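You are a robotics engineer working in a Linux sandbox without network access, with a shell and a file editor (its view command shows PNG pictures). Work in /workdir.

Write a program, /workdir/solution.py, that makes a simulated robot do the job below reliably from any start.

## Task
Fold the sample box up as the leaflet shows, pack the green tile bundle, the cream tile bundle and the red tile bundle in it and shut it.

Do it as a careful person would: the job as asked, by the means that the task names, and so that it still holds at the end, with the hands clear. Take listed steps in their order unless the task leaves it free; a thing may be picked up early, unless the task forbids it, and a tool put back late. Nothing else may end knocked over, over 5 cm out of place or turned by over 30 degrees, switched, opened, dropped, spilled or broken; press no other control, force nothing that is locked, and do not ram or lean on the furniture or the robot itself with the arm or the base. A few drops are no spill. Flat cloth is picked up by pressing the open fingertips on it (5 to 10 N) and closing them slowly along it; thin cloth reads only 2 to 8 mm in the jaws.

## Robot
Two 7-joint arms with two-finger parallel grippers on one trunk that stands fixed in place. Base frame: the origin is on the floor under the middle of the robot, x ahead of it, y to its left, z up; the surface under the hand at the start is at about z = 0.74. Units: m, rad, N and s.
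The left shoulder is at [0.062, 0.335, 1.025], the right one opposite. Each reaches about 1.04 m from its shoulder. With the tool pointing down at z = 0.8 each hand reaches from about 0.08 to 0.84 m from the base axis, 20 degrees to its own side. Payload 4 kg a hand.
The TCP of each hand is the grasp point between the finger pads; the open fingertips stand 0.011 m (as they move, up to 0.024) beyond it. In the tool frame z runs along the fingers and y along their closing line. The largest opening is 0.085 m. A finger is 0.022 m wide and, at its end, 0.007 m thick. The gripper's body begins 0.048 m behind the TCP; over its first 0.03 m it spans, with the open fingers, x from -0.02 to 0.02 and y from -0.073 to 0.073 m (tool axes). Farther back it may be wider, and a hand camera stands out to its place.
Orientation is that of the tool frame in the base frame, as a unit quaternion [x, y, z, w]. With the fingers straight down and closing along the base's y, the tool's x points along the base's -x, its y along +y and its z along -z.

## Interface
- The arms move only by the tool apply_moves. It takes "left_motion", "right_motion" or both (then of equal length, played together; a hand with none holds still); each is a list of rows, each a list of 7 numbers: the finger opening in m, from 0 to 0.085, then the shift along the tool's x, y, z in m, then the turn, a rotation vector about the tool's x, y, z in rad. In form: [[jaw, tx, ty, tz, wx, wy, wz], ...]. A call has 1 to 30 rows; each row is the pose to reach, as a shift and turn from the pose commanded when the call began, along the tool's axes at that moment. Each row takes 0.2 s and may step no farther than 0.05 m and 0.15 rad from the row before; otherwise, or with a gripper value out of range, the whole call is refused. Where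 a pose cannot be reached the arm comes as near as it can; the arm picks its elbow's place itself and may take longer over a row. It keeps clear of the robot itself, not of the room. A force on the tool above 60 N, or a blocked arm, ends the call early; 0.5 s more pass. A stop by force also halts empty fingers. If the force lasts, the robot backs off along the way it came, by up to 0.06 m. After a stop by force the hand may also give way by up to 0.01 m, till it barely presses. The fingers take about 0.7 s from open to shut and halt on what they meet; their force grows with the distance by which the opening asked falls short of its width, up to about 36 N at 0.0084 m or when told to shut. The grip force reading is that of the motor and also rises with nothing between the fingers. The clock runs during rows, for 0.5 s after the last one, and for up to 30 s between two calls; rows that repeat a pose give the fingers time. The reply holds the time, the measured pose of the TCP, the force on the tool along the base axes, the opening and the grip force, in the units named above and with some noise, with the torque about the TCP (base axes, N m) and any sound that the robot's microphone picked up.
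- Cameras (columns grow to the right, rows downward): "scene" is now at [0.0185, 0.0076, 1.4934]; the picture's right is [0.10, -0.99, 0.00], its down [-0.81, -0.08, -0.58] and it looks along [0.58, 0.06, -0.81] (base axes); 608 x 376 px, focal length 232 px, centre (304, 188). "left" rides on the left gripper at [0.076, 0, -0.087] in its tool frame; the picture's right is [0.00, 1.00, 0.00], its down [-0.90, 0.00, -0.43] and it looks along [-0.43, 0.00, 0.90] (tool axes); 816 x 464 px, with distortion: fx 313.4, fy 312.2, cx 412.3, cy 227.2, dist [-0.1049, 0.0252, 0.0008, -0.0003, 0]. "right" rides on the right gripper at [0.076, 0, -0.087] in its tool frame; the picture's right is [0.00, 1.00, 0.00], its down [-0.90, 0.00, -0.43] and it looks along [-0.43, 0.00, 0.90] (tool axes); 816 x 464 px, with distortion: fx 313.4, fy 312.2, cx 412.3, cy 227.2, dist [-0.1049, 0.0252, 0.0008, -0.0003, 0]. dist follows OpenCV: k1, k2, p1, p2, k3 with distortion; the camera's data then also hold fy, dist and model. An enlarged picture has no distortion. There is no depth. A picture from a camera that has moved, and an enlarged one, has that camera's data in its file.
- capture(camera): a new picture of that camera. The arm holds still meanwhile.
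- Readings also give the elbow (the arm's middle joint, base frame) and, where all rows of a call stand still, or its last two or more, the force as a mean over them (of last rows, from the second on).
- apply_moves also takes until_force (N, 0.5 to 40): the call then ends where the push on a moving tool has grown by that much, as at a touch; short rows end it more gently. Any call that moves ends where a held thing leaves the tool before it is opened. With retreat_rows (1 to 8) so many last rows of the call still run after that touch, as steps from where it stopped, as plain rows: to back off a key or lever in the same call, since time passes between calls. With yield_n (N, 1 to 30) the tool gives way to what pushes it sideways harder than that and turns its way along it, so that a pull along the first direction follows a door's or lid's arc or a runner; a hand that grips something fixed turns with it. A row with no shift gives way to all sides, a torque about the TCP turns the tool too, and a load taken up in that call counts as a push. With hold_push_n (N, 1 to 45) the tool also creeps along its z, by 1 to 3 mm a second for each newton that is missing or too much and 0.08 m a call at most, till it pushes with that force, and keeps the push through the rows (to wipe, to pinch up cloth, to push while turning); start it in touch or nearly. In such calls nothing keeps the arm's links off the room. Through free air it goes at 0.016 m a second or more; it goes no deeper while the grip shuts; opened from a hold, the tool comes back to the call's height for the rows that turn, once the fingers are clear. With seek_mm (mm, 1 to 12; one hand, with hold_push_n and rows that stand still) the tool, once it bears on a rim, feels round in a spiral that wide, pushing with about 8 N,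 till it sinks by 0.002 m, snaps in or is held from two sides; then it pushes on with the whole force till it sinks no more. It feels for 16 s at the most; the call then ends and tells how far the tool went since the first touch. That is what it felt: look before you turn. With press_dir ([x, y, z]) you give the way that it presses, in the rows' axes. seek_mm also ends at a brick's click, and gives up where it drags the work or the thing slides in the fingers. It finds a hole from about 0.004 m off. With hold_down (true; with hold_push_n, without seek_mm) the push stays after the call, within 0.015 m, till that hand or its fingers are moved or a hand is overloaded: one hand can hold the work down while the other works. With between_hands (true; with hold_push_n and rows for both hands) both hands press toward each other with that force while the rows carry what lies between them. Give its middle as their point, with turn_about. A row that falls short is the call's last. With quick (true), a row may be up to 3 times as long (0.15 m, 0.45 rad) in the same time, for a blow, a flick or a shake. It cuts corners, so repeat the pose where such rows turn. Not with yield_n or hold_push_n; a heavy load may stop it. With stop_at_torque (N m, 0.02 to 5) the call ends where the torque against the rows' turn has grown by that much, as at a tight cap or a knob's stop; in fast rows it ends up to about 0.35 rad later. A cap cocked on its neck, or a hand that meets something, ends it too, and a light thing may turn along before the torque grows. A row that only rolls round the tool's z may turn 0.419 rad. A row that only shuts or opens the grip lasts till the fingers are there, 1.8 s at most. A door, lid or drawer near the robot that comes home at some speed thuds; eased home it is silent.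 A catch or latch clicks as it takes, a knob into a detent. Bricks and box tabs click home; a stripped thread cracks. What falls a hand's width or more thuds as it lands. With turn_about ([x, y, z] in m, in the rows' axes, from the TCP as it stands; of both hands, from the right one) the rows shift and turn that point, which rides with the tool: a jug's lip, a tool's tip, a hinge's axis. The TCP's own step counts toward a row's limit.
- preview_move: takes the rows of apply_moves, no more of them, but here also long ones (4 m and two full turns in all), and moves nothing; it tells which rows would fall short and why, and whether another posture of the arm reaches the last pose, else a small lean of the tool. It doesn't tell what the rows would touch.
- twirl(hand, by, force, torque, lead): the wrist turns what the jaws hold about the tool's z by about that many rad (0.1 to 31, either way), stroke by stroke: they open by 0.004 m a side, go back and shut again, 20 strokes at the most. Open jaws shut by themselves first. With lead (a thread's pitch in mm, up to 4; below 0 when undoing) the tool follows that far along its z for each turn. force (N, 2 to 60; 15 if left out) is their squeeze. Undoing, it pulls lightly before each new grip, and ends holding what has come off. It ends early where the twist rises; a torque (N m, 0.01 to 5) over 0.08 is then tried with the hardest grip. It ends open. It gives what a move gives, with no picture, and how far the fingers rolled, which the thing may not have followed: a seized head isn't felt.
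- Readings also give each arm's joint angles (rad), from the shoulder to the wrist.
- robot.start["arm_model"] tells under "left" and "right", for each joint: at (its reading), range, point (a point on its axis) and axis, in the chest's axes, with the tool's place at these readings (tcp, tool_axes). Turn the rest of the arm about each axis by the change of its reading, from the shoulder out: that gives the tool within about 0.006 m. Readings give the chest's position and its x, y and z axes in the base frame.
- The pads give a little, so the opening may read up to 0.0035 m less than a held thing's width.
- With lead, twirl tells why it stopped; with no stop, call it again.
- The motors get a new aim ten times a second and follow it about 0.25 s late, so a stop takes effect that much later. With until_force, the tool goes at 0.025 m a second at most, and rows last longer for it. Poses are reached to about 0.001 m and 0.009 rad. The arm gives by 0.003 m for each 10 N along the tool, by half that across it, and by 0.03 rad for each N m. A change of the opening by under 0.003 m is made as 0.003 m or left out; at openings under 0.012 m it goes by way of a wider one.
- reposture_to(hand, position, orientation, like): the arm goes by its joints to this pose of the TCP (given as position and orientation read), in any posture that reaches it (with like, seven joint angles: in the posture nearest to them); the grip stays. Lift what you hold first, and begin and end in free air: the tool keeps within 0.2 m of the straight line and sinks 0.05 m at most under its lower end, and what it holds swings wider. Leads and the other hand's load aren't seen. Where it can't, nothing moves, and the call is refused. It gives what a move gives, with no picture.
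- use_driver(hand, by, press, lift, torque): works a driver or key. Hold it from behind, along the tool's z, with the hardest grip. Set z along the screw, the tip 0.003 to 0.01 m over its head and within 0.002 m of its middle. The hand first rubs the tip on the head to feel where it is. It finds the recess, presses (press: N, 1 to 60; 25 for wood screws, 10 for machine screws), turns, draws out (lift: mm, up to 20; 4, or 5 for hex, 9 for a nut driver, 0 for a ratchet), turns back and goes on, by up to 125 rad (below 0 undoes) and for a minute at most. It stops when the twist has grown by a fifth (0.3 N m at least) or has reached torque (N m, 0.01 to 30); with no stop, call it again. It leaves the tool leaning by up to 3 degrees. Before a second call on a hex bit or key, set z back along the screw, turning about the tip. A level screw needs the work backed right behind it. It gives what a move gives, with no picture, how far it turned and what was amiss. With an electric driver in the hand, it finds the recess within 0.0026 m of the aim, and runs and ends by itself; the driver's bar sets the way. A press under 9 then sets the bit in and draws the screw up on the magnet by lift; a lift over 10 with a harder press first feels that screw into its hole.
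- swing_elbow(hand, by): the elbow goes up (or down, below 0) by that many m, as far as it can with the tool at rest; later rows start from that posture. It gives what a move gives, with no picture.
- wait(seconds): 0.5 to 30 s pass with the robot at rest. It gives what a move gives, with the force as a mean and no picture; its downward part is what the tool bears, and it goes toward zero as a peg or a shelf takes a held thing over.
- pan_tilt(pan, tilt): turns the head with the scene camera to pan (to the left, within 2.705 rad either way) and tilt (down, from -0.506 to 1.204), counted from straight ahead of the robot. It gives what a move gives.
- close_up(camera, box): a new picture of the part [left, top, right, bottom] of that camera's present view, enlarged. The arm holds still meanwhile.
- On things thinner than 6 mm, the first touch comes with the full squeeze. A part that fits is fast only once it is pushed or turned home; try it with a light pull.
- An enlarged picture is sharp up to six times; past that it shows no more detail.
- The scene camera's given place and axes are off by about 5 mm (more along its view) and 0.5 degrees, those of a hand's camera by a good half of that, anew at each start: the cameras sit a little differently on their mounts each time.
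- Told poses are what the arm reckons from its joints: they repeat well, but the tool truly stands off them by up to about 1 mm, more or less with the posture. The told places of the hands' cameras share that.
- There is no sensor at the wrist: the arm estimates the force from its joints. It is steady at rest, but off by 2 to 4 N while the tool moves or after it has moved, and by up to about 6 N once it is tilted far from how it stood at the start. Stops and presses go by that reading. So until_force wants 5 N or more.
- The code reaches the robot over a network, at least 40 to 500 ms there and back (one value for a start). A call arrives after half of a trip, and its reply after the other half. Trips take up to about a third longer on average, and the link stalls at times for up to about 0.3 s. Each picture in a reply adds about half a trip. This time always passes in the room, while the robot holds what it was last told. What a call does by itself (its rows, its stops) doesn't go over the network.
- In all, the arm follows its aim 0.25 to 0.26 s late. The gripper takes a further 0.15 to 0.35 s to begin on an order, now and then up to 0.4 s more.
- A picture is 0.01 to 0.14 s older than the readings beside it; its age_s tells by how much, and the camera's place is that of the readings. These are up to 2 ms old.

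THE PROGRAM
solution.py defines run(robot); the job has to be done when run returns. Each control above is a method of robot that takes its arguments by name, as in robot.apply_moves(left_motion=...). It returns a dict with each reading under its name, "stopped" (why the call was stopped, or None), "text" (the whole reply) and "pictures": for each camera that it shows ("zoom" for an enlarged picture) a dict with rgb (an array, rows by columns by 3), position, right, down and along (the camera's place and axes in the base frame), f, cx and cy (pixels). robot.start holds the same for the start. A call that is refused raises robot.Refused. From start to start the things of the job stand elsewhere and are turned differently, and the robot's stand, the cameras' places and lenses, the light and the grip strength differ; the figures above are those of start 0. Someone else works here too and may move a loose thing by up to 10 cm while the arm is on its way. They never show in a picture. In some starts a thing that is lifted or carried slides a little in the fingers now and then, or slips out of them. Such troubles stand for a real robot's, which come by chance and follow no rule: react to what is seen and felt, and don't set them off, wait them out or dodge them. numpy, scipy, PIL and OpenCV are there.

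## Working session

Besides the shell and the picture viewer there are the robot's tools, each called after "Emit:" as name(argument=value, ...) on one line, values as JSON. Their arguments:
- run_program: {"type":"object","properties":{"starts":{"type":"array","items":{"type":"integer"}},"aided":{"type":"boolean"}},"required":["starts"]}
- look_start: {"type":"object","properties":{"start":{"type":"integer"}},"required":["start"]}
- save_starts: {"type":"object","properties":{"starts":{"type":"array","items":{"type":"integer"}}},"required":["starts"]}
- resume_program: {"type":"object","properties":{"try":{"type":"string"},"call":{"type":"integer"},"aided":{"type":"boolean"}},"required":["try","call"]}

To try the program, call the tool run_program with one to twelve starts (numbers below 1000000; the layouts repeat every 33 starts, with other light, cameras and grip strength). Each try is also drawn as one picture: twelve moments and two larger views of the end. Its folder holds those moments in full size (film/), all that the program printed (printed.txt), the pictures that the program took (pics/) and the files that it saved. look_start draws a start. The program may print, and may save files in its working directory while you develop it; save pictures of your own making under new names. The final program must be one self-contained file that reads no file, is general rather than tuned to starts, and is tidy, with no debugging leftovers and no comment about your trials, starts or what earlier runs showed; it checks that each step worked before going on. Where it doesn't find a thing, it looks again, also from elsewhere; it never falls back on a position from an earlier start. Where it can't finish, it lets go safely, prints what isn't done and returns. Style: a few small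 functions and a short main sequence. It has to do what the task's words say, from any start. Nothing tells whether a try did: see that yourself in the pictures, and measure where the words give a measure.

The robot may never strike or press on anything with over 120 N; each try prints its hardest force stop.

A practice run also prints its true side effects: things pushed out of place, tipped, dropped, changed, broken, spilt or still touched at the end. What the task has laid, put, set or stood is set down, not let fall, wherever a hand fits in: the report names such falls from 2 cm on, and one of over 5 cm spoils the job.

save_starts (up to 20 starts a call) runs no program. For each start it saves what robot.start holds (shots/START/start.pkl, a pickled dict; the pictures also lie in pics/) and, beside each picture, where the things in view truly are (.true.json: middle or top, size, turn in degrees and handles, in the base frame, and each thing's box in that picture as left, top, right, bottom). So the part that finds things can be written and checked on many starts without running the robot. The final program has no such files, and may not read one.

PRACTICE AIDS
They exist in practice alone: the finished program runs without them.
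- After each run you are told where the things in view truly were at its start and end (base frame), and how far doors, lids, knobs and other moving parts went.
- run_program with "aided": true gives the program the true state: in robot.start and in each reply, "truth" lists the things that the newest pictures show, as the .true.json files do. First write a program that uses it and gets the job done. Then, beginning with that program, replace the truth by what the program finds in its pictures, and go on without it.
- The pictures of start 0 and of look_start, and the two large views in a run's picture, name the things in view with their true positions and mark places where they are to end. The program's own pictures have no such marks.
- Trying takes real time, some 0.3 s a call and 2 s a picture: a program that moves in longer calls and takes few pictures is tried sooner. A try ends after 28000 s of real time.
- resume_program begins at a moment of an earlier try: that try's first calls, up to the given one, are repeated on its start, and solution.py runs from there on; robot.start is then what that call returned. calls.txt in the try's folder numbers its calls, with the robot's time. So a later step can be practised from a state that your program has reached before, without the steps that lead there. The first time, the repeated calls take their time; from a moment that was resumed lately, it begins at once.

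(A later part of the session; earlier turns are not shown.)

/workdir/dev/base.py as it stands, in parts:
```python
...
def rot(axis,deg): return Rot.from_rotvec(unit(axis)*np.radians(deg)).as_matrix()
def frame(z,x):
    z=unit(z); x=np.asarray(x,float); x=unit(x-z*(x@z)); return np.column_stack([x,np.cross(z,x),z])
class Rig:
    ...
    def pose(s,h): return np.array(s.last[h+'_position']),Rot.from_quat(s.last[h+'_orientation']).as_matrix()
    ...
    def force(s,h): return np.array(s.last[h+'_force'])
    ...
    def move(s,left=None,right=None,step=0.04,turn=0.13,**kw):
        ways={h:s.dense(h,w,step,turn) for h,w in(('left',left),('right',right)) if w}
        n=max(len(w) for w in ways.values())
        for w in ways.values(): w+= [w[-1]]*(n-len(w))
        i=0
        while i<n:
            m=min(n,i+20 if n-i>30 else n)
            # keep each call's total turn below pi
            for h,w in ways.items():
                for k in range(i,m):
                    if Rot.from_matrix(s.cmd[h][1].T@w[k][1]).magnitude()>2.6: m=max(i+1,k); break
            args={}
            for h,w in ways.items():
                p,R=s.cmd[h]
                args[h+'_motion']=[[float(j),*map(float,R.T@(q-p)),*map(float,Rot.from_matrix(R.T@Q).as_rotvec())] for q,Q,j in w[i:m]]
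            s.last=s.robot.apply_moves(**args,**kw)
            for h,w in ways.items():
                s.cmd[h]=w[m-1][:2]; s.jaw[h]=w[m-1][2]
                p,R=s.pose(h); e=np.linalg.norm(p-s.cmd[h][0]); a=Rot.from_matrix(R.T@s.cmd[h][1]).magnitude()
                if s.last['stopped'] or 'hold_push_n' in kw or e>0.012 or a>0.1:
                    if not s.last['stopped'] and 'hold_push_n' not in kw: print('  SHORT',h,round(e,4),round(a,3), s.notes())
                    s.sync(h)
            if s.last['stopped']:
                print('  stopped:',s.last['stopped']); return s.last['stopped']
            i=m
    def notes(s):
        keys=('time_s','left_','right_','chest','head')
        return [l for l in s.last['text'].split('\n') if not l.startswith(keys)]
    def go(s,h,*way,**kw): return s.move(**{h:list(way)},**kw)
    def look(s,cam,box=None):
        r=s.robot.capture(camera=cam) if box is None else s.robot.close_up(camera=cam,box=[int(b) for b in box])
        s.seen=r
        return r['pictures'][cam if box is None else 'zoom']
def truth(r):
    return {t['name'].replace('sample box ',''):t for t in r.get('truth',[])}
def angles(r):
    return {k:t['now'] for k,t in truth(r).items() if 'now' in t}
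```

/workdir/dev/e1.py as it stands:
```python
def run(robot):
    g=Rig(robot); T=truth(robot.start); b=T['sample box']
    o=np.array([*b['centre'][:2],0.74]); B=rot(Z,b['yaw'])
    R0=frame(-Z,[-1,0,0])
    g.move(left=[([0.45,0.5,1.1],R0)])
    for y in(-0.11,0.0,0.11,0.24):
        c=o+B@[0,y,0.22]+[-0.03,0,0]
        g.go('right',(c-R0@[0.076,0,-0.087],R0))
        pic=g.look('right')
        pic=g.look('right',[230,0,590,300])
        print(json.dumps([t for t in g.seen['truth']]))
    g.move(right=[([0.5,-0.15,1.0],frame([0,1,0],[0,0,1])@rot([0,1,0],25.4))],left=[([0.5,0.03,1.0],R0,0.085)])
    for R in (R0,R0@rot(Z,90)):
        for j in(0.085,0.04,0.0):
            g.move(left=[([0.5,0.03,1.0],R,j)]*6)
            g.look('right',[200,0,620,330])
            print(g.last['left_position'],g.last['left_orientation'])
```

```bash
cd /workdir/dev; cat > util.py <<'EOF'
import numpy as np, cv2, json, glob
from PIL import Image
def load(path):
    path=path.replace('.png','').replace('.json','')
    d=json.load(open(path+'.json')); d['rgb']=np.array(Image.open(path+'.png').convert('RGB')); return d
def project(pic,P):
    A=np.array([pic['right'],pic['down'],pic['along']]); q=(np.asarray(P,float)-pic['position'])@A.T
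    x=q[...,0]/q[...,2]; y=q[...,1]/q[...,2]
    if pic.get('dist') is not None:
        k1,k2,p1,p2,k3=pic['dist']; r=x*x+y*y; s=1+k1*r+k2*r*r+k3*r**3
        x,y=x*s+2*p1*x*y+p2*(r+2*x*x),y*s+p1*(r+2*y*y)+2*p2*x*y
    return np.stack([pic['f']*x+pic['cx'],pic.get('fy',pic['f'])*y+pic['cy']],-1)
def rect(pic,o,u,v,ur,vr,res,grid=0.01):
    us=np.arange(ur[0],ur[1],res); vs=np.arange(vr[0],vr[1],res)
    P=np.asarray(o)+us[None,:,None]*np.asarray(u)+vs[:,None,None]*np.asarray(v)
    m=project(pic,P).astype(np.float32)
    im=cv2.remap(pic['rgb'],m[...,0]-.5,m[...,1]-.5,cv2.INTER_CUBIC)
    if grid:
        ov=im.copy()
        for a in np.arange(np.ceil(ur[0]/grid),ur[1]/grid):
            x=int(round((a*grid-ur[0])/res)); cv2.line(ov,(x,0),(x,im.shape[0]),(0,0,255) if a%5 else (255,0,0),1)
            if a%2==0: cv2.putText(im,str(int(round(a*grid*1000))),(x+1,12),0,0.4,(255,255,255),1);cv2.putText(ov,str(int(round(a*grid*1000))),(x+1,12),0,0.4,(255,255,255),1)
        for a in np.arange(np.ceil(vr[0]/grid),vr[1]/grid):
            y=int(round((a*grid-vr[0])/res)); cv2.line(ov,(0,y),(im.shape[1],y),(0,0,255) if a%5 else (255,0,0),1)
            if a%2==0: cv2.putText(im,str(int(round(a*grid*1000))),(1,y-1),0,0.4,(255,255,255),1);cv2.putText(ov,str(int(round(a*grid*1000))),(1,y-1),0,0.4,(255,255,255),1)
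        im=cv2.addWeighted(im,0.75,ov,0.25,0)
    return im
EOF
python3 - <<'EOF'
from util import *
d='/workdir/runs/005_start7/pics/'
a=np.radians(177.0); X=np.array([np.cos(a),np.sin(a),0]); Y=np.array([-X[1],X[0],0]); o=[0.570,0.118,0.743]
Image.fromarray(rect(load(d+'008_zoom'),o,Y,X,(-0.22,0.16),(-0.15,0.15),0.00025)).save('/tmp/a.png')
Image.fromarray(rect(load(d+'015_zoom'),o,Y,X,(0.06,0.37),(-0.15,0.15),0.00025)).save('/tmp/b.png')
W=Image.new('RGB',(1500,1200))
for i,n in enumerate(['019','021','024','027','029','032']):
    W.paste(Image.fromarray(rect(load(d+n+'_zoom'),[0.5,0.03,1.0],[1,0,0],[0,0,-1],(-0.1,0.1),(-0.19,0.05),0.0004)),((i%3)*500,(i//3)*600))
W.save('/tmp/c.png')
EOF
```

```text
(no output)
```

View /tmp/a.png

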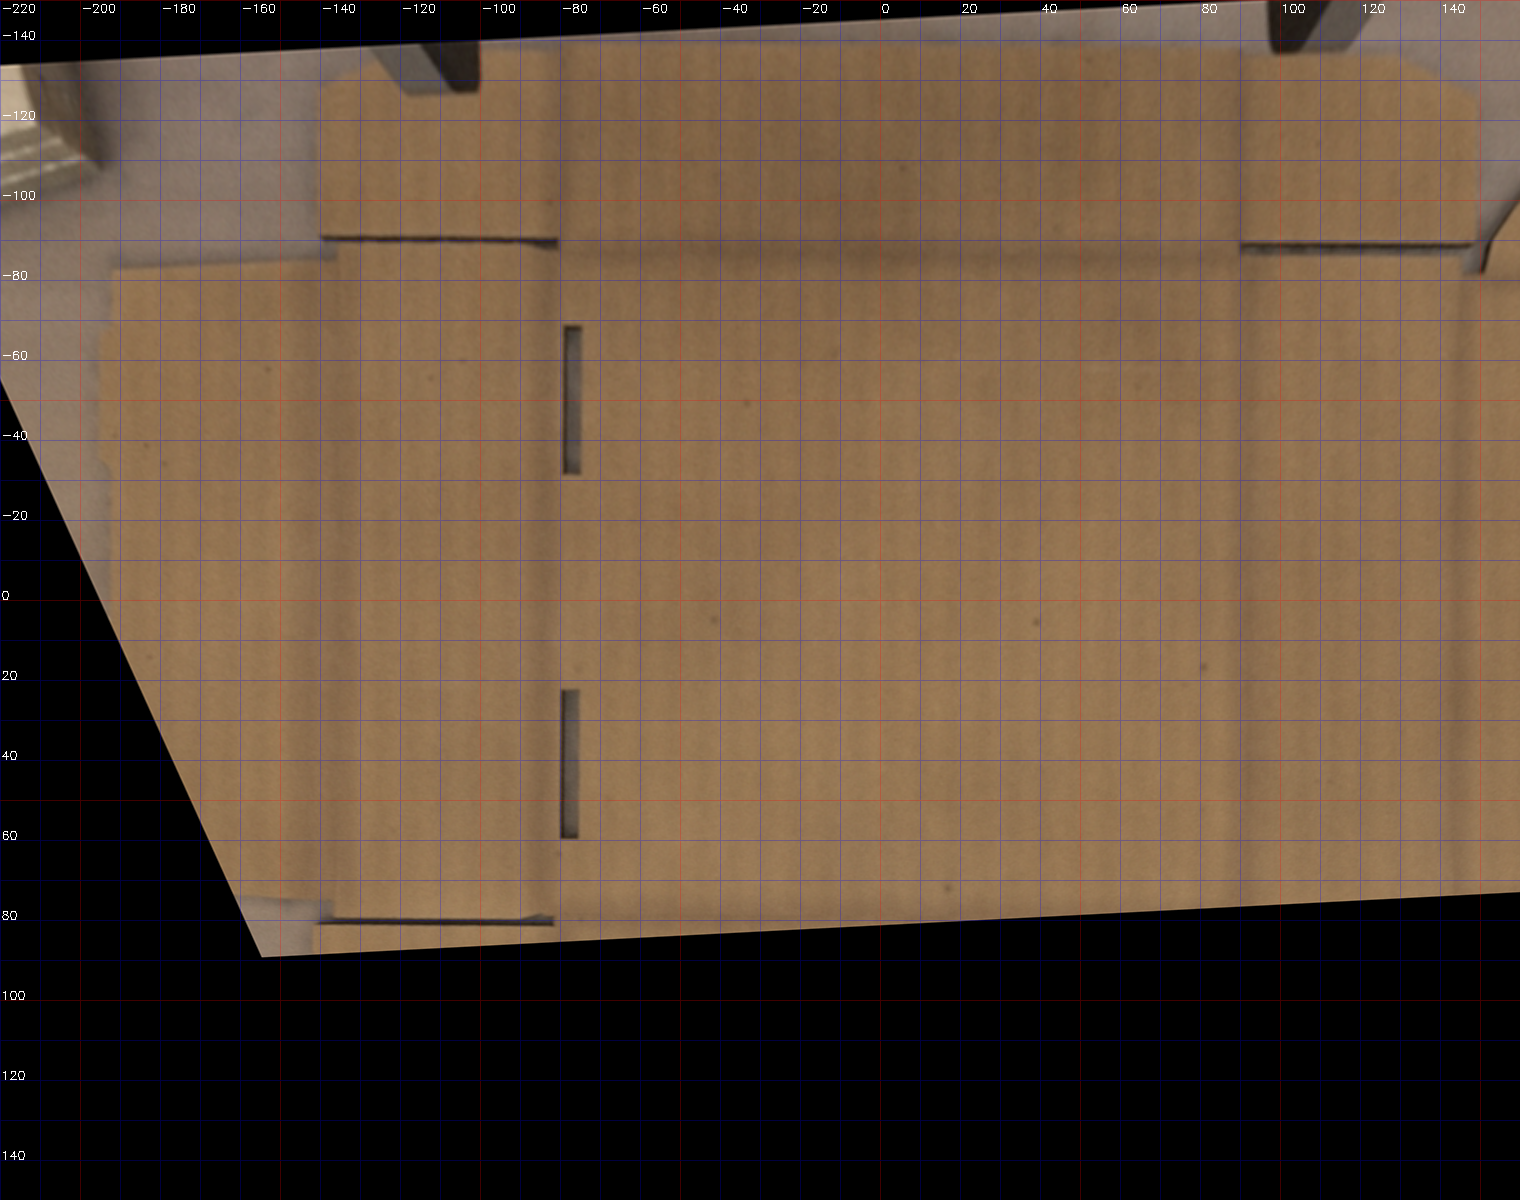

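View /tmp/b.png

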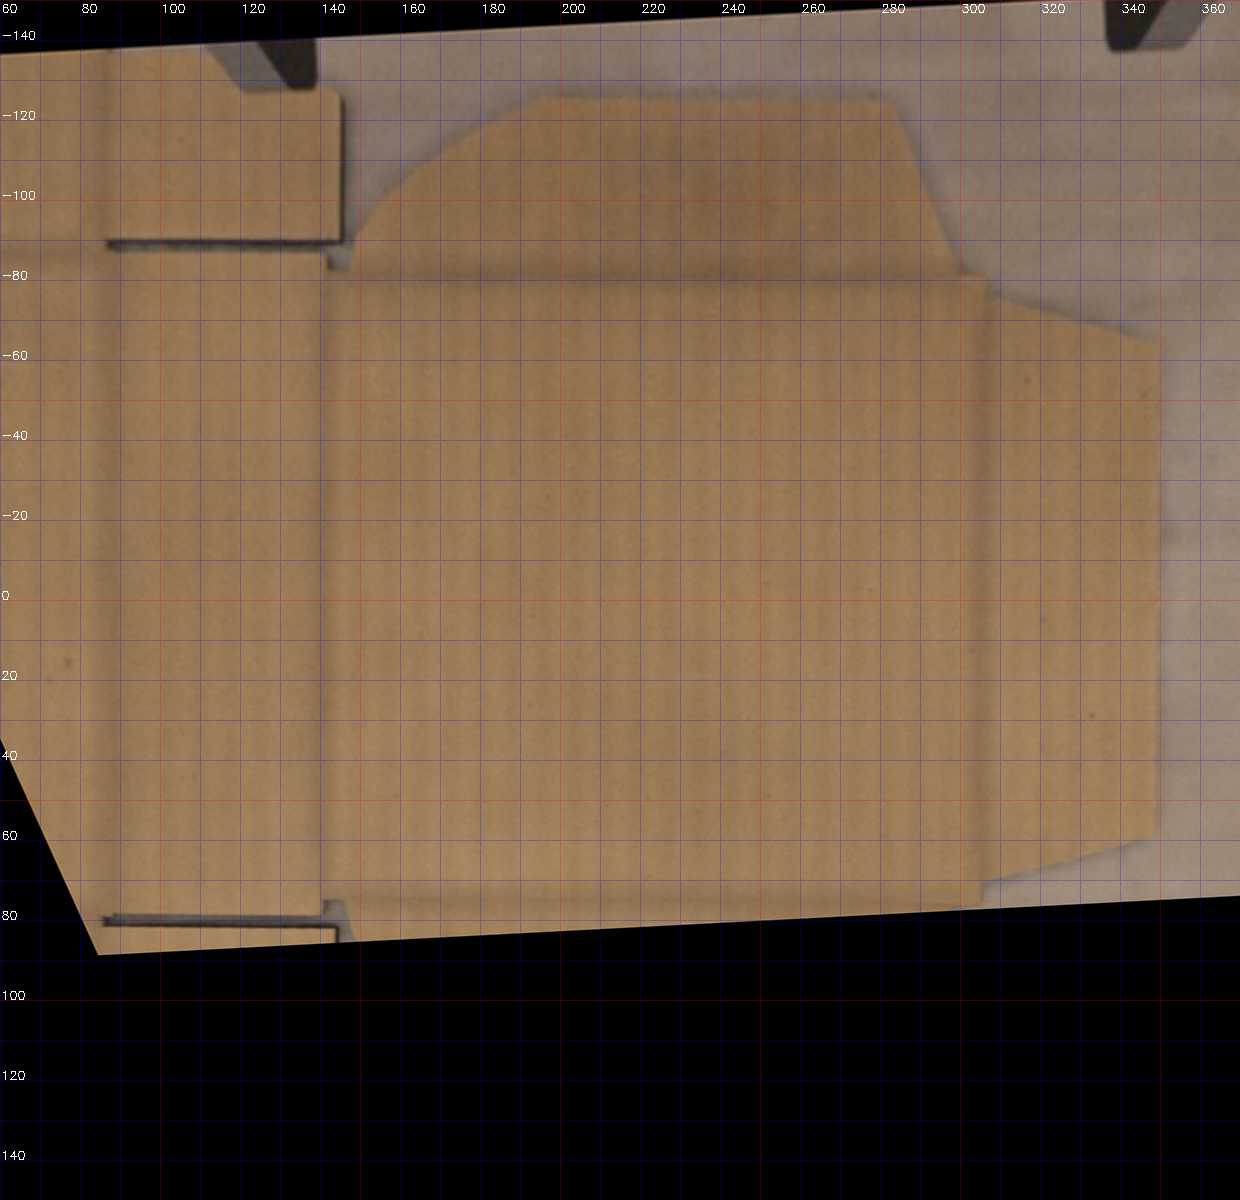

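View /tmp/c.png

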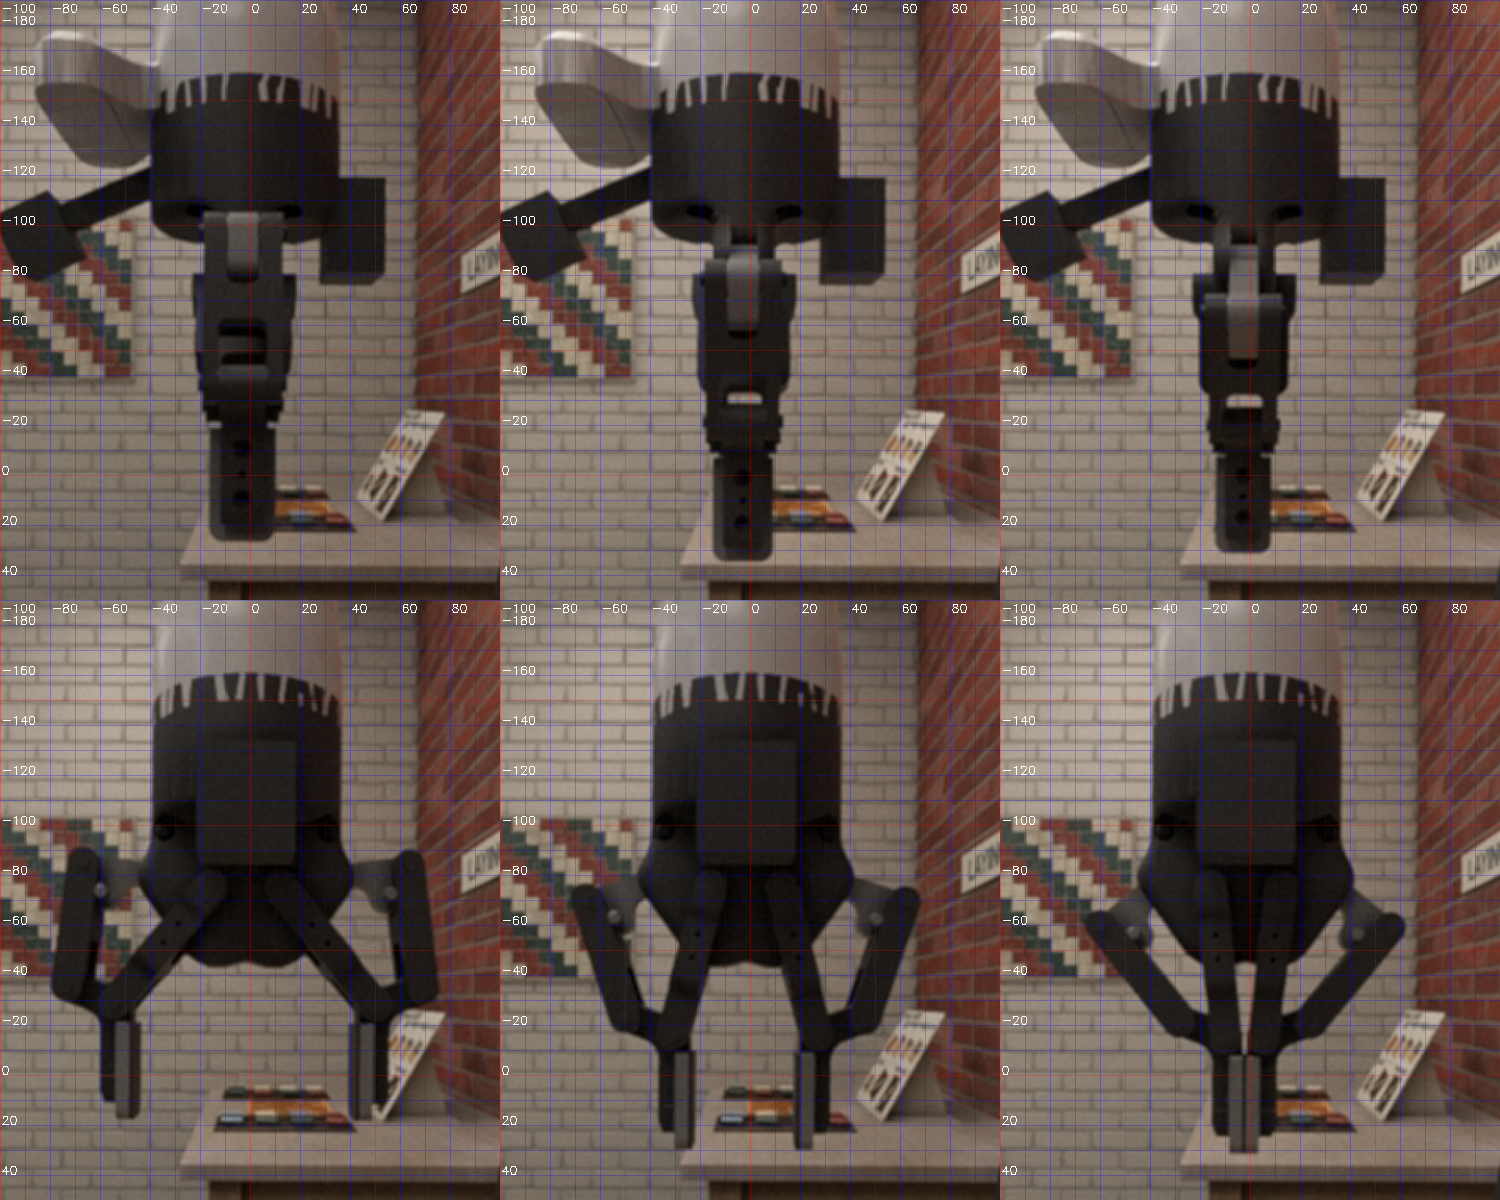

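```bash
cd /workdir/dev; python3 - <<'EOF'
import json,glob,numpy as np,collections
acc=collections.defaultdict(list)
for s in range(20):
    T={}
    for c in('scene','left','right'):
        for t in json.load(open(f'/workdir/shots/{s}/pics/000_{c}.true.json'))['things']: T[t['name'].replace('sample box ','')]=t
    b=T['sample box']; o=np.array(b['centre'][:2]); a=np.radians(b['yaw'])
    if 'lid' in T:
        k='lid flap' if 'lid flap' in T else 'lid'
        d=np.array(T[k]['centre'][:2])-o; a=np.arctan2(d[1],d[0])-np.pi/2
    R=np.array([[np.cos(a),-np.sin(a)],[np.sin(a),np.cos(a)]])
    for k,t in T.items():
        if 'pivot' in t:
            acc[k,'pivot'].append((np.array(t['pivot'][:2])-o)@R); acc[k,'centre'].append((np.array(t['centre'][:2])-o)@R)
            if 'handles' in t: acc[k,'h'].append((np.array(t['handles'][0][:2])-o)@R)
    if 'inside' in T: acc['inside','c'].append((np.array(T['inside']['top'][:2])-o)@R)
    print(s, round(np.degrees(a),1), o, T.get('leaflet',{}).get('centre'),T.get('leaflet',{}).get('size'),T.get('leaflet',{}).get('yaw'), [k for k in T if 'pivot' not in T[k] and 'bundle' not in k and k not in('sample box','inside','leaflet')])
for k in sorted(acc): print(k,len(acc[k]),np.round(np.mean(acc[k],0)*1000,1),np.round(np.std(acc[k],0)*1000,1))
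EOF
```

```text
0 -211.7 [0.551 0.044] None None None []
1 -207.4 [ 0.614 -0.002] None None None []
2 44.7 [0.612 0.021] None None None []
3 -202.7 [0.668 0.13 ] None None None []
4 -190.0 [0.542 0.135] None None None []
5 2.5 [ 0.659 -0.008] None None None []
6 -167.4 [0.6   0.118] None None None []
7 -183.2 [0.57  0.118] None None None []
8 -187.7 [0.601 0.153] None None None []
9 -209.8 [0.615 0.164] None None None []
10 -198.5 [0.615 0.172] None None None []
11 -212.6 [0.601 0.094] None None None []
12 -193.6 [0.619 0.043] None None None []
13 -216.4 [0.645 0.161] None None None []
14 -27.8 [ 0.573 -0.029] None None None []
15 -210.1 [ 0.543 -0.088] None None None []
16 -211.9 [ 0.541 -0.052] None None None []
17 -172.9 [0.54  0.127] None None None []
18 -179.3 [0.645 0.087] None None None []
19 -191.5 [ 0.52  -0.004] None None None []
('back wall', 'centre') 19 [ -0.  112.3] [0.4 0.5]
('back wall', 'pivot') 19 [-0.  86.6] [0.3 0.4]
('front wall', 'centre') 17 [   0.  -112.2] [0.5 0.3]
('front wall', 'pivot') 17 [  0.1 -86.5] [0.4 0.3]
('inner wall', 'centre') 16 [   0.2 -169.6] [0.5 0.5]
('inner wall', 'h') 16 [   0.2 -186.6] [0.5 0.4]
('inner wall', 'pivot') 16 [  -0.  -144.5] [0.5 0.4]
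('inside', 'c') 20 [0.  1.8] [0.4 0.4]
('left back ear', 'centre') 12 [-107.   111.8] [0.4 0.5]
('left back ear', 'h') 12 [-96.7 133.7] [0.4 0.4]
('left back ear', 'pivot') 12 [-107.6   83.4] [0.3 0.5]
('left front ear', 'centre') 6 [-107.  -112.3] [0.2 0.4]
('left front ear', 'h') 6 [ -96.9 -135. ] [0.5 0.1]
('left front ear', 'pivot') 6 [-107.8  -82.8] [0.1 0.3]
('left lid wing', 'centre') 17 [-96.8 222.6] [0.3 0.5]
('left lid wing', 'h') 17 [-112.1  234.4] [0.4 0.5]
('left lid wing', 'pivot') 17 [-77.  219.4] [0.4 0.4]
('left side', 'centre') 8 [-107.1    0.2] [0.3 0.5]
('left side', 'pivot') 8 [-81.4   0.2] [0.2 0.4]
('lid', 'centre') 20 [ -0.  219.4] [0.4 0.4]
('lid', 'pivot') 20 [-1.000e-01  1.378e+02] [0.3 0.4]
('lid flap', 'centre') 18 [  0.  321.8] [0.  0.4]
('lid flap', 'h') 18 [  0.  335.7] [0.5 0.3]
('lid flap', 'pivot') 18 [ -0.  300.6] [0.4 0.4]
('right back ear', 'centre') 18 [107.  111.8] [0.3 0.5]
('right back ear', 'h') 18 [102.8 133.8] [0.3 0.4]
('right back ear', 'pivot') 18 [107.8  83.3] [0.4 0.4]
('right front ear', 'centre') 19 [ 107.1 -112.5] [0.4 0.5]
('right front ear', 'h') 19 [ 102.9 -135.1] [0.4 0.4]
('right front ear', 'pivot') 19 [107.8 -83.2] [0.4 0.3]
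('right lid wing', 'centre') 19 [ 96.8 222.7] [0.4 0.5]
('right lid wing', 'h') 19 [112.  234.5] [0.4 0.5]
('right lid wing', 'pivot') 19 [ 77.  219.4] [0.4 0.4]
('right side', 'centre') 13 [1.071e+02 1.000e-01] [0.4 0.5]
('right side', 'pivot') 13 [81.6  0.1] [0.4 0.4]
('wall top', 'centre') 18 [ 1.000e-01 -1.414e+02] [0.5 0.3]
('wall top', 'pivot') 18 [  -0.  -137.6] [0.4 0.4]
```

Emit:
save_starts(starts=[33,34,35])

```text
shots/33: start.pkl, pics/000_scene.true.json, pics/000_right.true.json, pics/000_left.true.json
shots/34: start.pkl, pics/000_scene.true.json, pics/000_right.true.json, pics/000_left.true.json
shots/35: start.pkl, pics/000_scene.true.json, pics/000_right.true.json, pics/000_left.true.json
```

```bash
cd /workdir/dev; cat > e2.py <<'EOF'
def tipTo(p,R,off=(0,0,0.024)): return (np.asarray(p)-R@np.asarray(off),R)
def run(robot):
    g=Rig(robot); T=truth(robot.start); b=T['sample box']
    o=np.array([*b['centre'][:2],0.74]); B=rot(Z,b['yaw'])
    W=lambda x,y,z:o+B@[x,y,z]
    RL=frame(B@[0,0.35,-1],B@[0,-1,0]); RR=frame(B@[-0.15,-0.25,-1],B@[0,1,0])
    g.move(left=[(*tipTo(W(0,-0.04,0.2),RL),0)],right=[(*tipTo(W(0.145,0.05,0.2),RR),0)])
    print(g.last['text'])
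    RR=frame(B@[-0.15,0,-1],B@[0,1,0])
    g.move(left=[tipTo(W(0,-0.04,0.015),RL)],right=[tipTo(W(0.148,0.05,0.015),RR)])
    g.go('left',tipTo(W(0,-0.04,-0.005),RL),until_force=12)
    p,R=g.pose('left'); print('L',p+R@[0,0,0.024],g.force('left'))
    g.go('right',tipTo(W(0.148,0.05,-0.005),RR),until_force=5)
    p,R=g.pose('right'); t=p+R@[0,0,0.024]; print('R',t,g.force('right'))
    z=t[2]-0.74+0.001
    g.go('right',tipTo(W(0.148,0.05,z),RR)); print(g.force('right'),g.force('left'))
    g.go('right',tipTo(W(0.13,0.05,z),RR),until_force=5)
    p,R=g.pose('right'); t=B.T@(p+R@[0,0,0.024]-o); print('R',t,g.force('right'),g.force('left'))
    g.look('scene',[230,120,400,250]); print(angles(g.seen))
    r=t[0]-0.007-0.0815-0.0005
    for a in(10,20,35,50,70,90,110):
        ar=np.radians(a)
        rr=r-0.001-a/90*0.004
        g.go('right',tipTo(W(0.0815+0.007+rr*np.cos(ar),0.05,z+min(rr*np.sin(ar),0.035)),RR),step=0.004)
        g.look('scene',[230,120,400,250]); print(a,angles(g.seen),g.force('right'),g.force('left'))
    g.go('right',tipTo(W(0.15,0.05,0.05),RR),step=0.01)
    for i in range(3):
        g.look('scene',[230,120,400,250]); print(a,angles(g.seen),g.force('right'),g.force('left'))
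        robot.wait(seconds=10)
EOF
cat base.py e2.py > ../solution.py
```

```text
(no output)
```

Emit:
run_program(starts=[7], aided=true)

```text
start 7: the program ran to its end; ended at 61 s after 28 calls; force stops 0; side effects: sb box is still touched; picture: runs/007_start7/film.png
truly, at the start (base frame, m): sample box middle [0.57, 0.118, 0.741], turned 177.0 degrees; green tile bundle middle [0.436, 0.445, 0.749], turned -169.0 degrees; sample box inside top [0.57, 0.116, 0.743], turned 177.0 degrees; cream tile bundle middle [0.699, 0.339, 0.749], turned 15.0 degrees; red tile bundle middle [0.713, -0.296, 0.749], turned 161.0 degrees; sample box lid middle [0.558, -0.101, 0.741], turned to 0.0 degrees (shut 90.0, open 0.0); sample box right lid wing middle [0.461, -0.099, 0.741], turned to 0.0 degrees (shut 90.0, open 0.0); sample box lid flap middle [0.552, -0.204, 0.741], turned to 0.0 degrees (shut 90.0, open 0.0); sample box left lid wing middle [0.654, -0.11, 0.741], turned to 0.0 degrees (shut 90.0, open 0.0); sample box back wall middle [0.564, 0.006, 0.741], turned to -0.0 degrees (shut 90.0, open 0.0); sample box right back ear middle [0.457, 0.012, 0.741], turned to 0.0 degrees (shut 90.0, open 0.0); sample box left back ear middle [0.671, 0.0, 0.741], turned to 0.0 degrees (shut 90.0, open 0.0); sample box inner wall middle [0.579, 0.287, 0.741], turned to -0.0 degrees (shut 90.0, open 0.0); sample box right front ear middle [0.469, 0.236, 0.741], turned to -0.0 degrees (shut 90.0, open 0.0); sample box wall top middle [0.578, 0.259, 0.741], turned to -0.0 degrees (shut 90.0, open 0.0); sample box front wall middle [0.576, 0.23, 0.741], turned to -0.0 degrees (shut 90.0, open 0.0)
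truly, at the end (base frame, m): sample box middle [0.571, 0.118, 0.741], turned 177.0 degrees; green tile bundle middle [0.436, 0.445, 0.749], turned -169.0 degrees; sample box inside top [0.571, 0.116, 0.743], turned 177.0 degrees; cream tile bundle middle [0.699, 0.339, 0.749], turned 15.0 degrees; red tile bundle middle [0.713, -0.296, 0.749], turned 161.0 degrees; sample box front wall middle [0.577, 0.23, 0.741], turned to -0.0 degrees (shut 90.0, open 0.0); sample box wall top middle [0.579, 0.259, 0.741], turned to -0.0 degrees (shut 90.0, open 0.0); sample box right side middle [0.464, 0.124, 0.741], turned to -0.0 degrees (shut 90.0, open 0.0); sample box right back ear middle [0.458, 0.012, 0.742], turned to 0.1 degrees (shut 90.0, open 0.0); sample box left side middle [0.678, 0.112, 0.741], turned to 0.0 degrees (shut 90.0, open 0.0); sample box inner wall middle [0.58, 0.287, 0.741], turned to 0.0 degrees (shut 90.0, open 0.0); sample box right front ear middle [0.47, 0.236, 0.742], turned to 0.0 degrees (shut 90.0, open 0.0); sample box left front ear middle [0.684, 0.224, 0.741], turned to -0.0 degrees (shut 90.0, open 0.0); sample box back wall middle [0.565, 0.006, 0.741], turned to 0.0 degrees (shut 90.0, open 0.0); sample box left back ear middle [0.672, 0.0, 0.742], turned to 0.0 degrees (shut 90.0, open 0.0); sample box right lid wing middle [0.462, -0.099, 0.741], turned to 0.0 degrees (shut 90.0, open 0.0)
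truly, parts that move: sample box lid turns from 90 (shut) to 0 (open) degrees: 0 at the start, 0 to 0 on the way, 0 at the end; sample box right lid wing turns from 90 (shut) to 0 (open) degrees: 0 at the start, 0 to 0 on the way, 0 at the end; sample box lid flap turns from 90 (shut) to 0 (open) degrees: 0 at the start, 0 to 0 on the way, 0 at the end; sample box left lid wing turns from 90 (shut) to 0 (open) degrees: 0 at the start, 0 to 0 on the way, 0 at the end; sample box back wall turns from 90 (shut) to 0 (open) degrees: -0 at the start, -0 to -0 on the way, 0 at the end; sample box right back ear turns from 90 (shut) to 0 (open) degrees: 0 at the start, 0 to 0.1 on the way, 0.1 at the end; sample box left back ear turns from 90 (shut) to 0 (open) degrees: 0 at the start, 0 to 0 on the way, 0 at the end; sample box inner wall turns from 90 (shut) to 0 (open) degrees: -0 at the start, -0 to -0 on the way, 0 at the end
 wall': 0.0, 'right lid wing': 0.0, 'left back ear': 0.0} [-1.4 -1.5 -0.1] [-1.4  0.  -1.6]
20 {'right side': -0.0, 'front wall': 0.0, 'right back ear': 0.1, 'wall top': -0.0, 'left side': 0.0, 'inner wall': -0.0, 'right front ear': 0.0, 'left front ear': 0.0, 'back wall': 0.0, 'right lid wing': 0.0, 'left back ear': 0.0} [-1.1 -1.2 -0.2] [-1.3  0.  -1.5]
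35 {'front wall': 0.0, 'right side': -0.0, 'right back ear': 0.1, 'wall top': -0.0, 'left side': 0.0, 'inner wall': -0.0, 'right front ear': 0.0, 'left front ear': 0.0, 'back wall': 0.0, 'right lid wing': 0.0, 'left back ear': 0.0} [ 0.2 -1.  -0.9] [-1.3 -0.1 -1.7]
50 {'front wall': 0.0, 'right side': -0.0, 'right back ear': 0.1, 'wall top': -0.0, 'left side': 0.0, 'inner wall': -0.0, 'right front ear': 0.0, 'left front ear': 0.0, 'back wall': 0.0, 'right lid wing': -0.0, 'left back ear': 0.0} [ 0.8 -1.5 -1.1] [-1.3  0.  -1.5]
70 {'front wall': 0.0, 'right side': -0.0, 'right back ear': 0.1, 'wall top': -0.0, 'left side': 0.0, 'inner wall': -0.0, 'right front ear': 0.0, 'left front ear': 0.0, 'back wall': -0.0, 'right lid wing': -0.0, 'left back ear': 0.0} [-0.7 -0.9  0.8] [-1.4  0.2 -1.6]
90 {'front wall': 0.0, 'right side': -0.0, 'right back ear': 0.1, 'wall top': -0.0, 'left side': 0.0, 'inner wall': -0.0, 'right front ear': 0.0, 'back wall': -0.0, 'left front ear': 0.0, 'right lid wing': -0.0, 'left back ear': 0.0} [ 0.3 -1.2  1. ] [-1.3  0.2 -1.7]
110 {'front wall': 0.0, 'right side': -0.0, 'right back ear': 0.1, 'wall top': -0.0, 'back wall': -0.0, 'left side': 0.0, 'inner wall': -0.0, 'right front ear': 0.0, 'left front ear': 0.0, 'right lid wing': -0.0, 'left back ear': 0.0} [ 0.6 -1.3  0.7] [-1.4  0.1 -1.6]
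110 {'front wall': 0.0, 'wall top': -0.0, 'right side': -0.0, 'right back ear': 0.1, 'left side': 0.0, 'inner wall': -0.0, 'right front ear': 0.0, 'left front ear': 0.0, 'back wall': -0.0, 'left back ear': 0.0, 'right lid wing': -0.0} [ 0.9 -0.2  1.4] [-1.2 -0.1 -1.6]
110 {'front wall': 0.0, 'wall top': -0.0, 'right side': -0.0, 'right back ear': 0.1, 'left side': 0.0, 'inner wall': -0.0, 'right front ear': 0.0, 'left front ear': 0.0, 'back wall': -0.0, 'left back ear': 0.0, 'right lid wing': -0.0} [ 0.9 -0.2  1.4] [-1.2 -0.1 -1.6]
110 {'front wall': 0.0, 'wall top': -0.0, 'right side': -0.0, 'right back ear': 0.1, 'left side': 0.0, 'inner wall': 0.0, 'right front ear': 0.0, 'left front ear': 0.0, 'back wall': 0.0, 'left back ear': 0.0, 'right lid wing': 0.0} [ 0.9 -0.2  1.4] [-1.2 -0.1 -1.6]
```

```bash
cd /workdir/runs; d=$(ls -d */ | tail -1); cut -c1-400 $d/printed.txt
```

```text
time_s: 3.3
left_position: [0.5731, 0.1656, 0.9631]
left_orientation: [0.717, 0.676, -0.121, 0.117]
left_force: [-1.5, -0.5, -0.8]
left_moment: [-0.12, -0.09, 0.08]
left_gripper_width: 0.0
left_grip_force: 18.9
left_joint angles: [0.415, 0.613, 0.513, 1.398, -0.653, 1.29, -1.274]
left_elbow: [0.286, 0.2371, 1.3671]
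right_position: [0.4186, 0.07, 0.9632]
right_orientation: [-0.689, 0.711, 0.029, 0.139]
right_force: [0.2, -2.0, 0.9]
right_moment: [0.04, -0.03, 0.08]
right_gripper_width: 0.0
right_grip_force: 18.5
right_joint angles: [0.086, 0.866, -1.405, 1.607, 1.035, 1.189, 3.06]
right_elbow: [0.3761, -0.3141, 1.302]
left joints allow a turn about the tool's z of: [5.585, -1.92]
right joints allow a turn about the tool's z of: [6.283, 0.0]
chest position: [0.0, -0.0001, 1.0248]
chest axes: [[1.0, 0.0, 0.0], [0.0, 1.0, 0.0], [0.0, 0.0, 1.0]]
head pan, tilt: [0.211, 0.89]
  stopped: stopped in row 1 (left hand): the force on the tool changed by as much as was asked; the commanded pose now lies on the row's line, as far along as the tool got
L [0.5722 0.158  0.746 ] [-1.3  0.3 -0.3]
  stopped: stopped in row 1 (right hand): the force on the tool changed by as much as was asked; the commanded pose now lies on the row's line, as far along as the tool got
R [0.4186 0.075  0.7403] [-1.6 -1.7  0.9]
[-2.4 -1.4 -0.4] [-1.4 -0.6 -0.8]
  stopped: stopped in row 1 (right hand): the force on the tool changed by as much as was asked; the commanded pose now lies on the row's line, as far along as the tool got
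R [0.1312 0.0499 0.0024] [ 0.5 -0.9  2.8] [-1.2  0.1 -1.5]
{'right side': -0.0, 'front wall': 0.0, 'right back ear': 0.1, 'wall top': -0.0, 'left side': 0.0, 'inner wall': -0.0, 'right front ear': 0.0, 'left front ear': 0.0, 'back wall': 0.0, 'right lid wing': 0.0, 'left back ear': 0.0}
10 {'right side': -0.0, 'front wall': 0.0, 'right back ear': 0.1, 'wall top': -0.0, 'left side': 0.0, 'inner wall': -0.0, 'right front ear': 0.0, 'left front ear': 0.0, 'back wall': 0.0, 'right lid wing': 0.0, 'left back ear': 0.0} [-1.4 -1.5 -0.1] [-1.4  0.  -1.6]
20 {'right side': -0.0, 'front wall': 0.0, 'right back ear': 0.1, 'wall top': -0.0, 'left side': 0.0, 'inner wall': -0.0, 'right front ear': 0.0, 'left front ear': 0.0, 'back wall': 0.0, 'right lid wing': 0.0, 'left back ear': 0.0} [-1.1 -1.2 -0.2] [-1.3  0.  -1.5]
35 {'front wall': 0.0, 'right side': -0.0, 'right back ear': 0.1, 'wall top': -0.0, 'left side': 0.0, 'inner wall': -0.0, 'right front ear': 0.0, 'left front ear': 0.0, 'back wall': 0.0, 'right lid wing': 0.0, 'left back ear': 0.0} [ 0.2 -1.  -0.9] [-1.3 -0.1 -1.7]
50 {'front wall': 0.0, 'right side': -0.0, 'right back ear': 0.1, 'wall top': -0.0, 'left side': 0.0, 'inner wall': -0.0, 'right front ear': 0.0, 'left front ear': 0.0, 'back wall': 0.0, 'right lid wing': -0.0, 'left back ear': 0.0} [ 0.8 -1.5 -1.1] [-1.3  0.  -1.5]
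70 {'front wall': 0.0, 'right side': -0.0, 'right back ear': 0.1, 'wall top': -0.0, 'left side': 0.0, 'inner wall': -0.0, 'right front ear': 0.0, 'left front ear': 0.0, 'back wall': -0.0, 'right lid wing': -0.0, 'left back ear': 0.0} [-0.7 -0.9  0.8] [-1.4  0.2 -1.6]
90 {'front wall': 0.0, 'right side': -0.0, 'right back ear': 0.1, 'wall top': -0.0, 'left side': 0.0, 'inner wall': -0.0, 'right front ear': 0.0, 'back wall': -0.0, 'left front ear': 0.0, 'right lid wing': -0.0, 'left back ear': 0.0} [ 0.3 -1.2  1. ] [-1.3  0.2 -1.7]
110 {'front wall': 0.0, 'right side': -0.0, 'right back ear': 0.1, 'wall top': -0.0, 'back wall': -0.0, 'left side': 0.0, 'inner wall': -0.0, 'right front ear': 0.0, 'left front ear': 0.0, 'right lid wing': -0.0, 'left back ear': 0.0} [ 0.6 -1.3  0.7] [-1.4  0.1 -1.6]
110 {'front wall': 0.0, 'wall top': -0.0, 'right side': -0.0, 'right back ear': 0.1, 'left side': 0.0, 'inner wall': -0.0, 'right front ear': 0.0, 'left front ear': 0.0, 'back wall': -0.0, 'left back ear': 0.0, 'right lid wing': -0.0} [ 0.9 -0.2  1.4] [-1.2 -0.1 -1.6]
110 {'front wall': 0.0, 'wall top': -0.0, 'right side': -0.0, 'right back ear': 0.1, 'left side': 0.0, 'inner wall': -0.0, 'right front ear': 0.0, 'left front ear': 0.0, 'back wall': -0.0, 'left back ear': 0.0, 'right lid wing': -0.0} [ 0.9 -0.2  1.4] [-1.2 -0.1 -1.6]
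110 {'front wall': 0.0, 'wall top': -0.0, 'right side': -0.0, 'right back ear': 0.1, 'left side': 0.0, 'inner wall': 0.0, 'right front ear': 0.0, 'left front ear': 0.0, 'back wall': 0.0, 'left back ear': 0.0, 'right lid wing': 0.0} [ 0.9 -0.2  1.4] [-1.2 -0.1 -1.6]
```

```bash
cd /workdir/dev; cat >> base.py <<'EOF'
def tipTo(p,R,off=(0,0,0.024)): return (np.asarray(p)-R@np.asarray(off),R)
SH={'right side':'RS','left side':'LS','front wall':'FW','wall top':'WT','inner wall':'IW','back wall':'BW','lid':'LID','lid flap':'FL','right lid wing':'RW','left lid wing':'LW','right front ear':'RFE','left front ear':'LFE','right back ear':'RBE','left back ear':'LBE'}
def ang(r): return ' '.join(f'{SH[k]}={v:.0f}' for k,v in sorted(angles(r).items()) if abs(v)>0.6)
EOF
sed -i "s/print('  stopped:',s.last\['stopped'\]); return/(None if 'as much as was asked' in s.last['stopped'] else print('  stopped:',s.last['stopped'][:150])); return/" base.py
cat > e2.py <<'EOF'
def run(robot):
    g=Rig(robot); T=truth(robot.start); b=T['sample box']
    o=np.array([*b['centre'][:2],0.74]); B=rot(Z,b['yaw'])
    W=lambda x,y,z:o+B@[x,y,z]
    def tip(h):
        p,R=g.pose(h); return B.T@(p+R@[0,0,0.024]-o)
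    RL=frame(B@[0,0.35,-1],B@[0,-1,0]); RR=frame(B@[0,0,-1],B@[0,1,0])
    g.move(left=[(*tipTo(W(0,-0.04,0.2),RL),0)],right=[(*tipTo(W(0.145,0.05,0.2),RR),0)])
    g.move(left=[tipTo(W(0,-0.04,0.012),RL)],right=[tipTo(W(0.148,0.05,0.012),RR)])
    g.go('left',g.cmd['left'],g.cmd['left'],g.cmd['left'],g.cmd['left'],hold_push_n=20,hold_down=True)
    print('L',tip('left'),g.force('left'),g.notes())
    g.go('right',tipTo(W(0.148,0.05,-0.005),RR),until_force=5)
    t=tip('right'); print('R',t,g.force('right'))
    z=t[2]+0.0003
    g.go('right',tipTo(W(0.148,0.05,z),RR)); print(g.force('right'),g.force('left'))
    g.go('right',tipTo(W(0.13,0.05,z),RR),until_force=5)
    t=tip('right'); print('R',t,g.force('right'),g.force('left'))
    r=t[0]-0.007-0.0815-0.0005
    for a in(0,10,20,35,50,70,90,110):
        ar=np.radians(a)
        rr=r-0.001-a/90*0.004
        g.go('right',tipTo(W(0.0815+0.007+rr*np.cos(ar),0.05,z+min(rr*np.sin(ar),0.035)),RR),step=0.004)
        g.look('scene',[230,120,400,250]); print(a,ang(g.seen),tip('right'),g.force('right'),g.force('left'))
    g.go('right',tipTo(W(0.15,0.05,0.05),RR),step=0.01)
    for i in range(3):
        g.look('scene',[230,120,400,250]); print(a,ang(g.seen),g.force('right'),g.force('left'))
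        robot.wait(seconds=10)
EOF
cat base.py e2.py > ../solution.py
```

```text
(no output)
```

Emit:
run_program(starts=[7], aided=true)

```text
start 7: the program ran to its end; ended at 60 s after 29 calls; force stops 0; side effects: sb box is still touched; picture: runs/008_start7/film.png
truly, at the start (base frame, m): sample box middle [0.57, 0.118, 0.741], turned 177.0 degrees; green tile bundle middle [0.436, 0.445, 0.749], turned -169.0 degrees; sample box inside top [0.57, 0.116, 0.743], turned 177.0 degrees; cream tile bundle middle [0.699, 0.339, 0.749], turned 15.0 degrees; red tile bundle middle [0.713, -0.296, 0.749], turned 161.0 degrees; sample box lid middle [0.558, -0.101, 0.741], turned to 0.0 degrees (shut 90.0, open 0.0); sample box right lid wing middle [0.461, -0.099, 0.741], turned to 0.0 degrees (shut 90.0, open 0.0); sample box lid flap middle [0.552, -0.204, 0.741], turned to 0.0 degrees (shut 90.0, open 0.0); sample box left lid wing middle [0.654, -0.11, 0.741], turned to 0.0 degrees (shut 90.0, open 0.0); sample box back wall middle [0.564, 0.006, 0.741], turned to -0.0 degrees (shut 90.0, open 0.0); sample box right back ear middle [0.457, 0.012, 0.741], turned to 0.0 degrees (shut 90.0, open 0.0); sample box left back ear middle [0.671, 0.0, 0.741], turned to 0.0 degrees (shut 90.0, open 0.0); sample box inner wall middle [0.579, 0.287, 0.741], turned to -0.0 degrees (shut 90.0, open 0.0); sample box right front ear middle [0.469, 0.236, 0.741], turned to -0.0 degrees (shut 90.0, open 0.0); sample box wall top middle [0.578, 0.259, 0.741], turned to -0.0 degrees (shut 90.0, open 0.0); sample box front wall middle [0.576, 0.23, 0.741], turned to -0.0 degrees (shut 90.0, open 0.0)
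truly, at the end (base frame, m): sample box middle [0.574, 0.115, 0.741], turned 177.0 degrees; green tile bundle middle [0.436, 0.445, 0.749], turned -169.0 degrees; sample box inside top [0.574, 0.114, 0.743], turned 177.0 degrees; cream tile bundle middle [0.699, 0.339, 0.749], turned 15.0 degrees; red tile bundle middle [0.713, -0.296, 0.749], turned 161.0 degrees; sample box front wall middle [0.579, 0.227, 0.742], turned to 0.0 degrees (shut 90.0, open 0.0); sample box wall top middle [0.581, 0.256, 0.742], turned to -0.0 degrees (shut 90.0, open 0.0); sample box right side middle [0.467, 0.121, 0.742], turned to 0.1 degrees (shut 90.0, open 0.0); sample box right back ear middle [0.461, 0.009, 0.742], turned to 0.0 degrees (shut 90.0, open 0.0); sample box left side middle [0.681, 0.11, 0.742], turned to 0.0 degrees (shut 90.0, open 0.0); sample box inner wall middle [0.582, 0.285, 0.742], turned to -0.0 degrees (shut 90.0, open 0.0); sample box left front ear middle [0.686, 0.222, 0.742], turned to 0.0 degrees (shut 90.0, open 0.0); sample box right front ear middle [0.472, 0.233, 0.742], turned to 0.0 degrees (shut 90.0, open 0.0); sample box back wall middle [0.568, 0.003, 0.741], turned to 0.0 degrees (shut 90.0, open 0.0); sample box left back ear middle [0.675, -0.002, 0.742], turned to 0.0 degrees (shut 90.0, open 0.0); sample box right lid wing middle [0.466, -0.102, 0.742], turned to 0.0 degrees (shut 90.0, open 0.0)
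truly, parts that move: sample box lid turns from 90 (shut) to 0 (open) degrees: 0 at the start, 0 to 0 on the way, 0 at the end; sample box right lid wing turns from 90 (shut) to 0 (open) degrees: 0 at the start, 0 to 0 on the way, 0 at the end; sample box lid flap turns from 90 (shut) to 0 (open) degrees: 0 at the start, 0 to 0 on the way, 0 at the end; sample box left lid wing turns from 90 (shut) to 0 (open) degrees: 0 at the start, 0 to 0 on the way, 0 at the end; sample box back wall turns from 90 (shut) to 0 (open) degrees: -0 at the start, -0 to -0 on the way, 0 at the end; sample box right back ear turns from 90 (shut) to 0 (open) degrees: 0 at the start, 0 to 0 on the way, 0 at the end; sample box left back ear turns from 90 (shut) to 0 (open) degrees: 0 at the start, 0 to 0 on the way, 0 at the end; sample box inner wall turns from 90 (shut) to 0 (open) degrees: -0 at the start, -0 to -0 on the way, -0 at the end
L [-0.0008 -0.0378  0.0053] [-5.9  5.5 17.9] ["left joints allow a turn about the tool's z of: [5.585, -2.269]"]
R [ 0.1488  0.05   -0.0004] [-1.1 -1.1  0.6]
[-1.8 -1.   0.5] [-6.7  5.7 20.1]
R [ 0.1356  0.0501 -0.0001] [-1.2 -1.5  0.2] [-2.5  3.9 18. ]
0  [ 0.1345  0.0497 -0.0005] [-1.4 -2.1  0.2] [-3.3  4.7 19.7]
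10  [0.1327 0.0501 0.0073] [-1.5 -1.5 -0.8] [-3.2  4.5 19.9]
20  [0.1305 0.0506 0.015 ] [-0.9 -0.5 -0.7] [-3.2  4.3 19.8]
35  [0.1247 0.0504 0.0252] [-1.4 -1.3 -1. ] [-2.9  4.6 19.9]
50  [0.1165 0.0496 0.0335] [-1.  -0.5  0. ] [-3.2  4.4 20. ]
70  [0.1046 0.0511 0.0339] [-0.5 -1.2  0.9] [-3.1  4.2 19.7]
  SHORT right 0.0137 0.015 ['right hand out of reach, approached as far as the arm can: row 2 (row 2: joint 7 at its end (1 is at the shoulder); short by 0.005 m and 0.0 rad)', "right joints allow a turn about the tool's z of: [6.109, 0.0]"]
90  [0.102  0.0517 0.0335] [ 0.  -1.2  1.1] [-2.9  4.2 19.3]
  SHORT right 0.0269 0.016 ['right hand out of reach, approached as far as the arm can: row 1 (row 1: joint 7 at its end (1 is at the shoulder); short by 0.003 m and 0.0 rad)', "right joints allow a turn about the tool's z of: [6.109, 0.0]"]
110  [0.1013 0.0524 0.034 ] [ 0.7 -1.5  0.5] [-3.   4.2 19.8]
110  [ 1.2 -0.2  1.3] [-3.   4.1 19.9]
110  [ 1.2 -0.2  1.3] [-3.   4.1 19.9]
110  [ 1.2 -0.2  1.3] [-3.   4.1 19.9]
```

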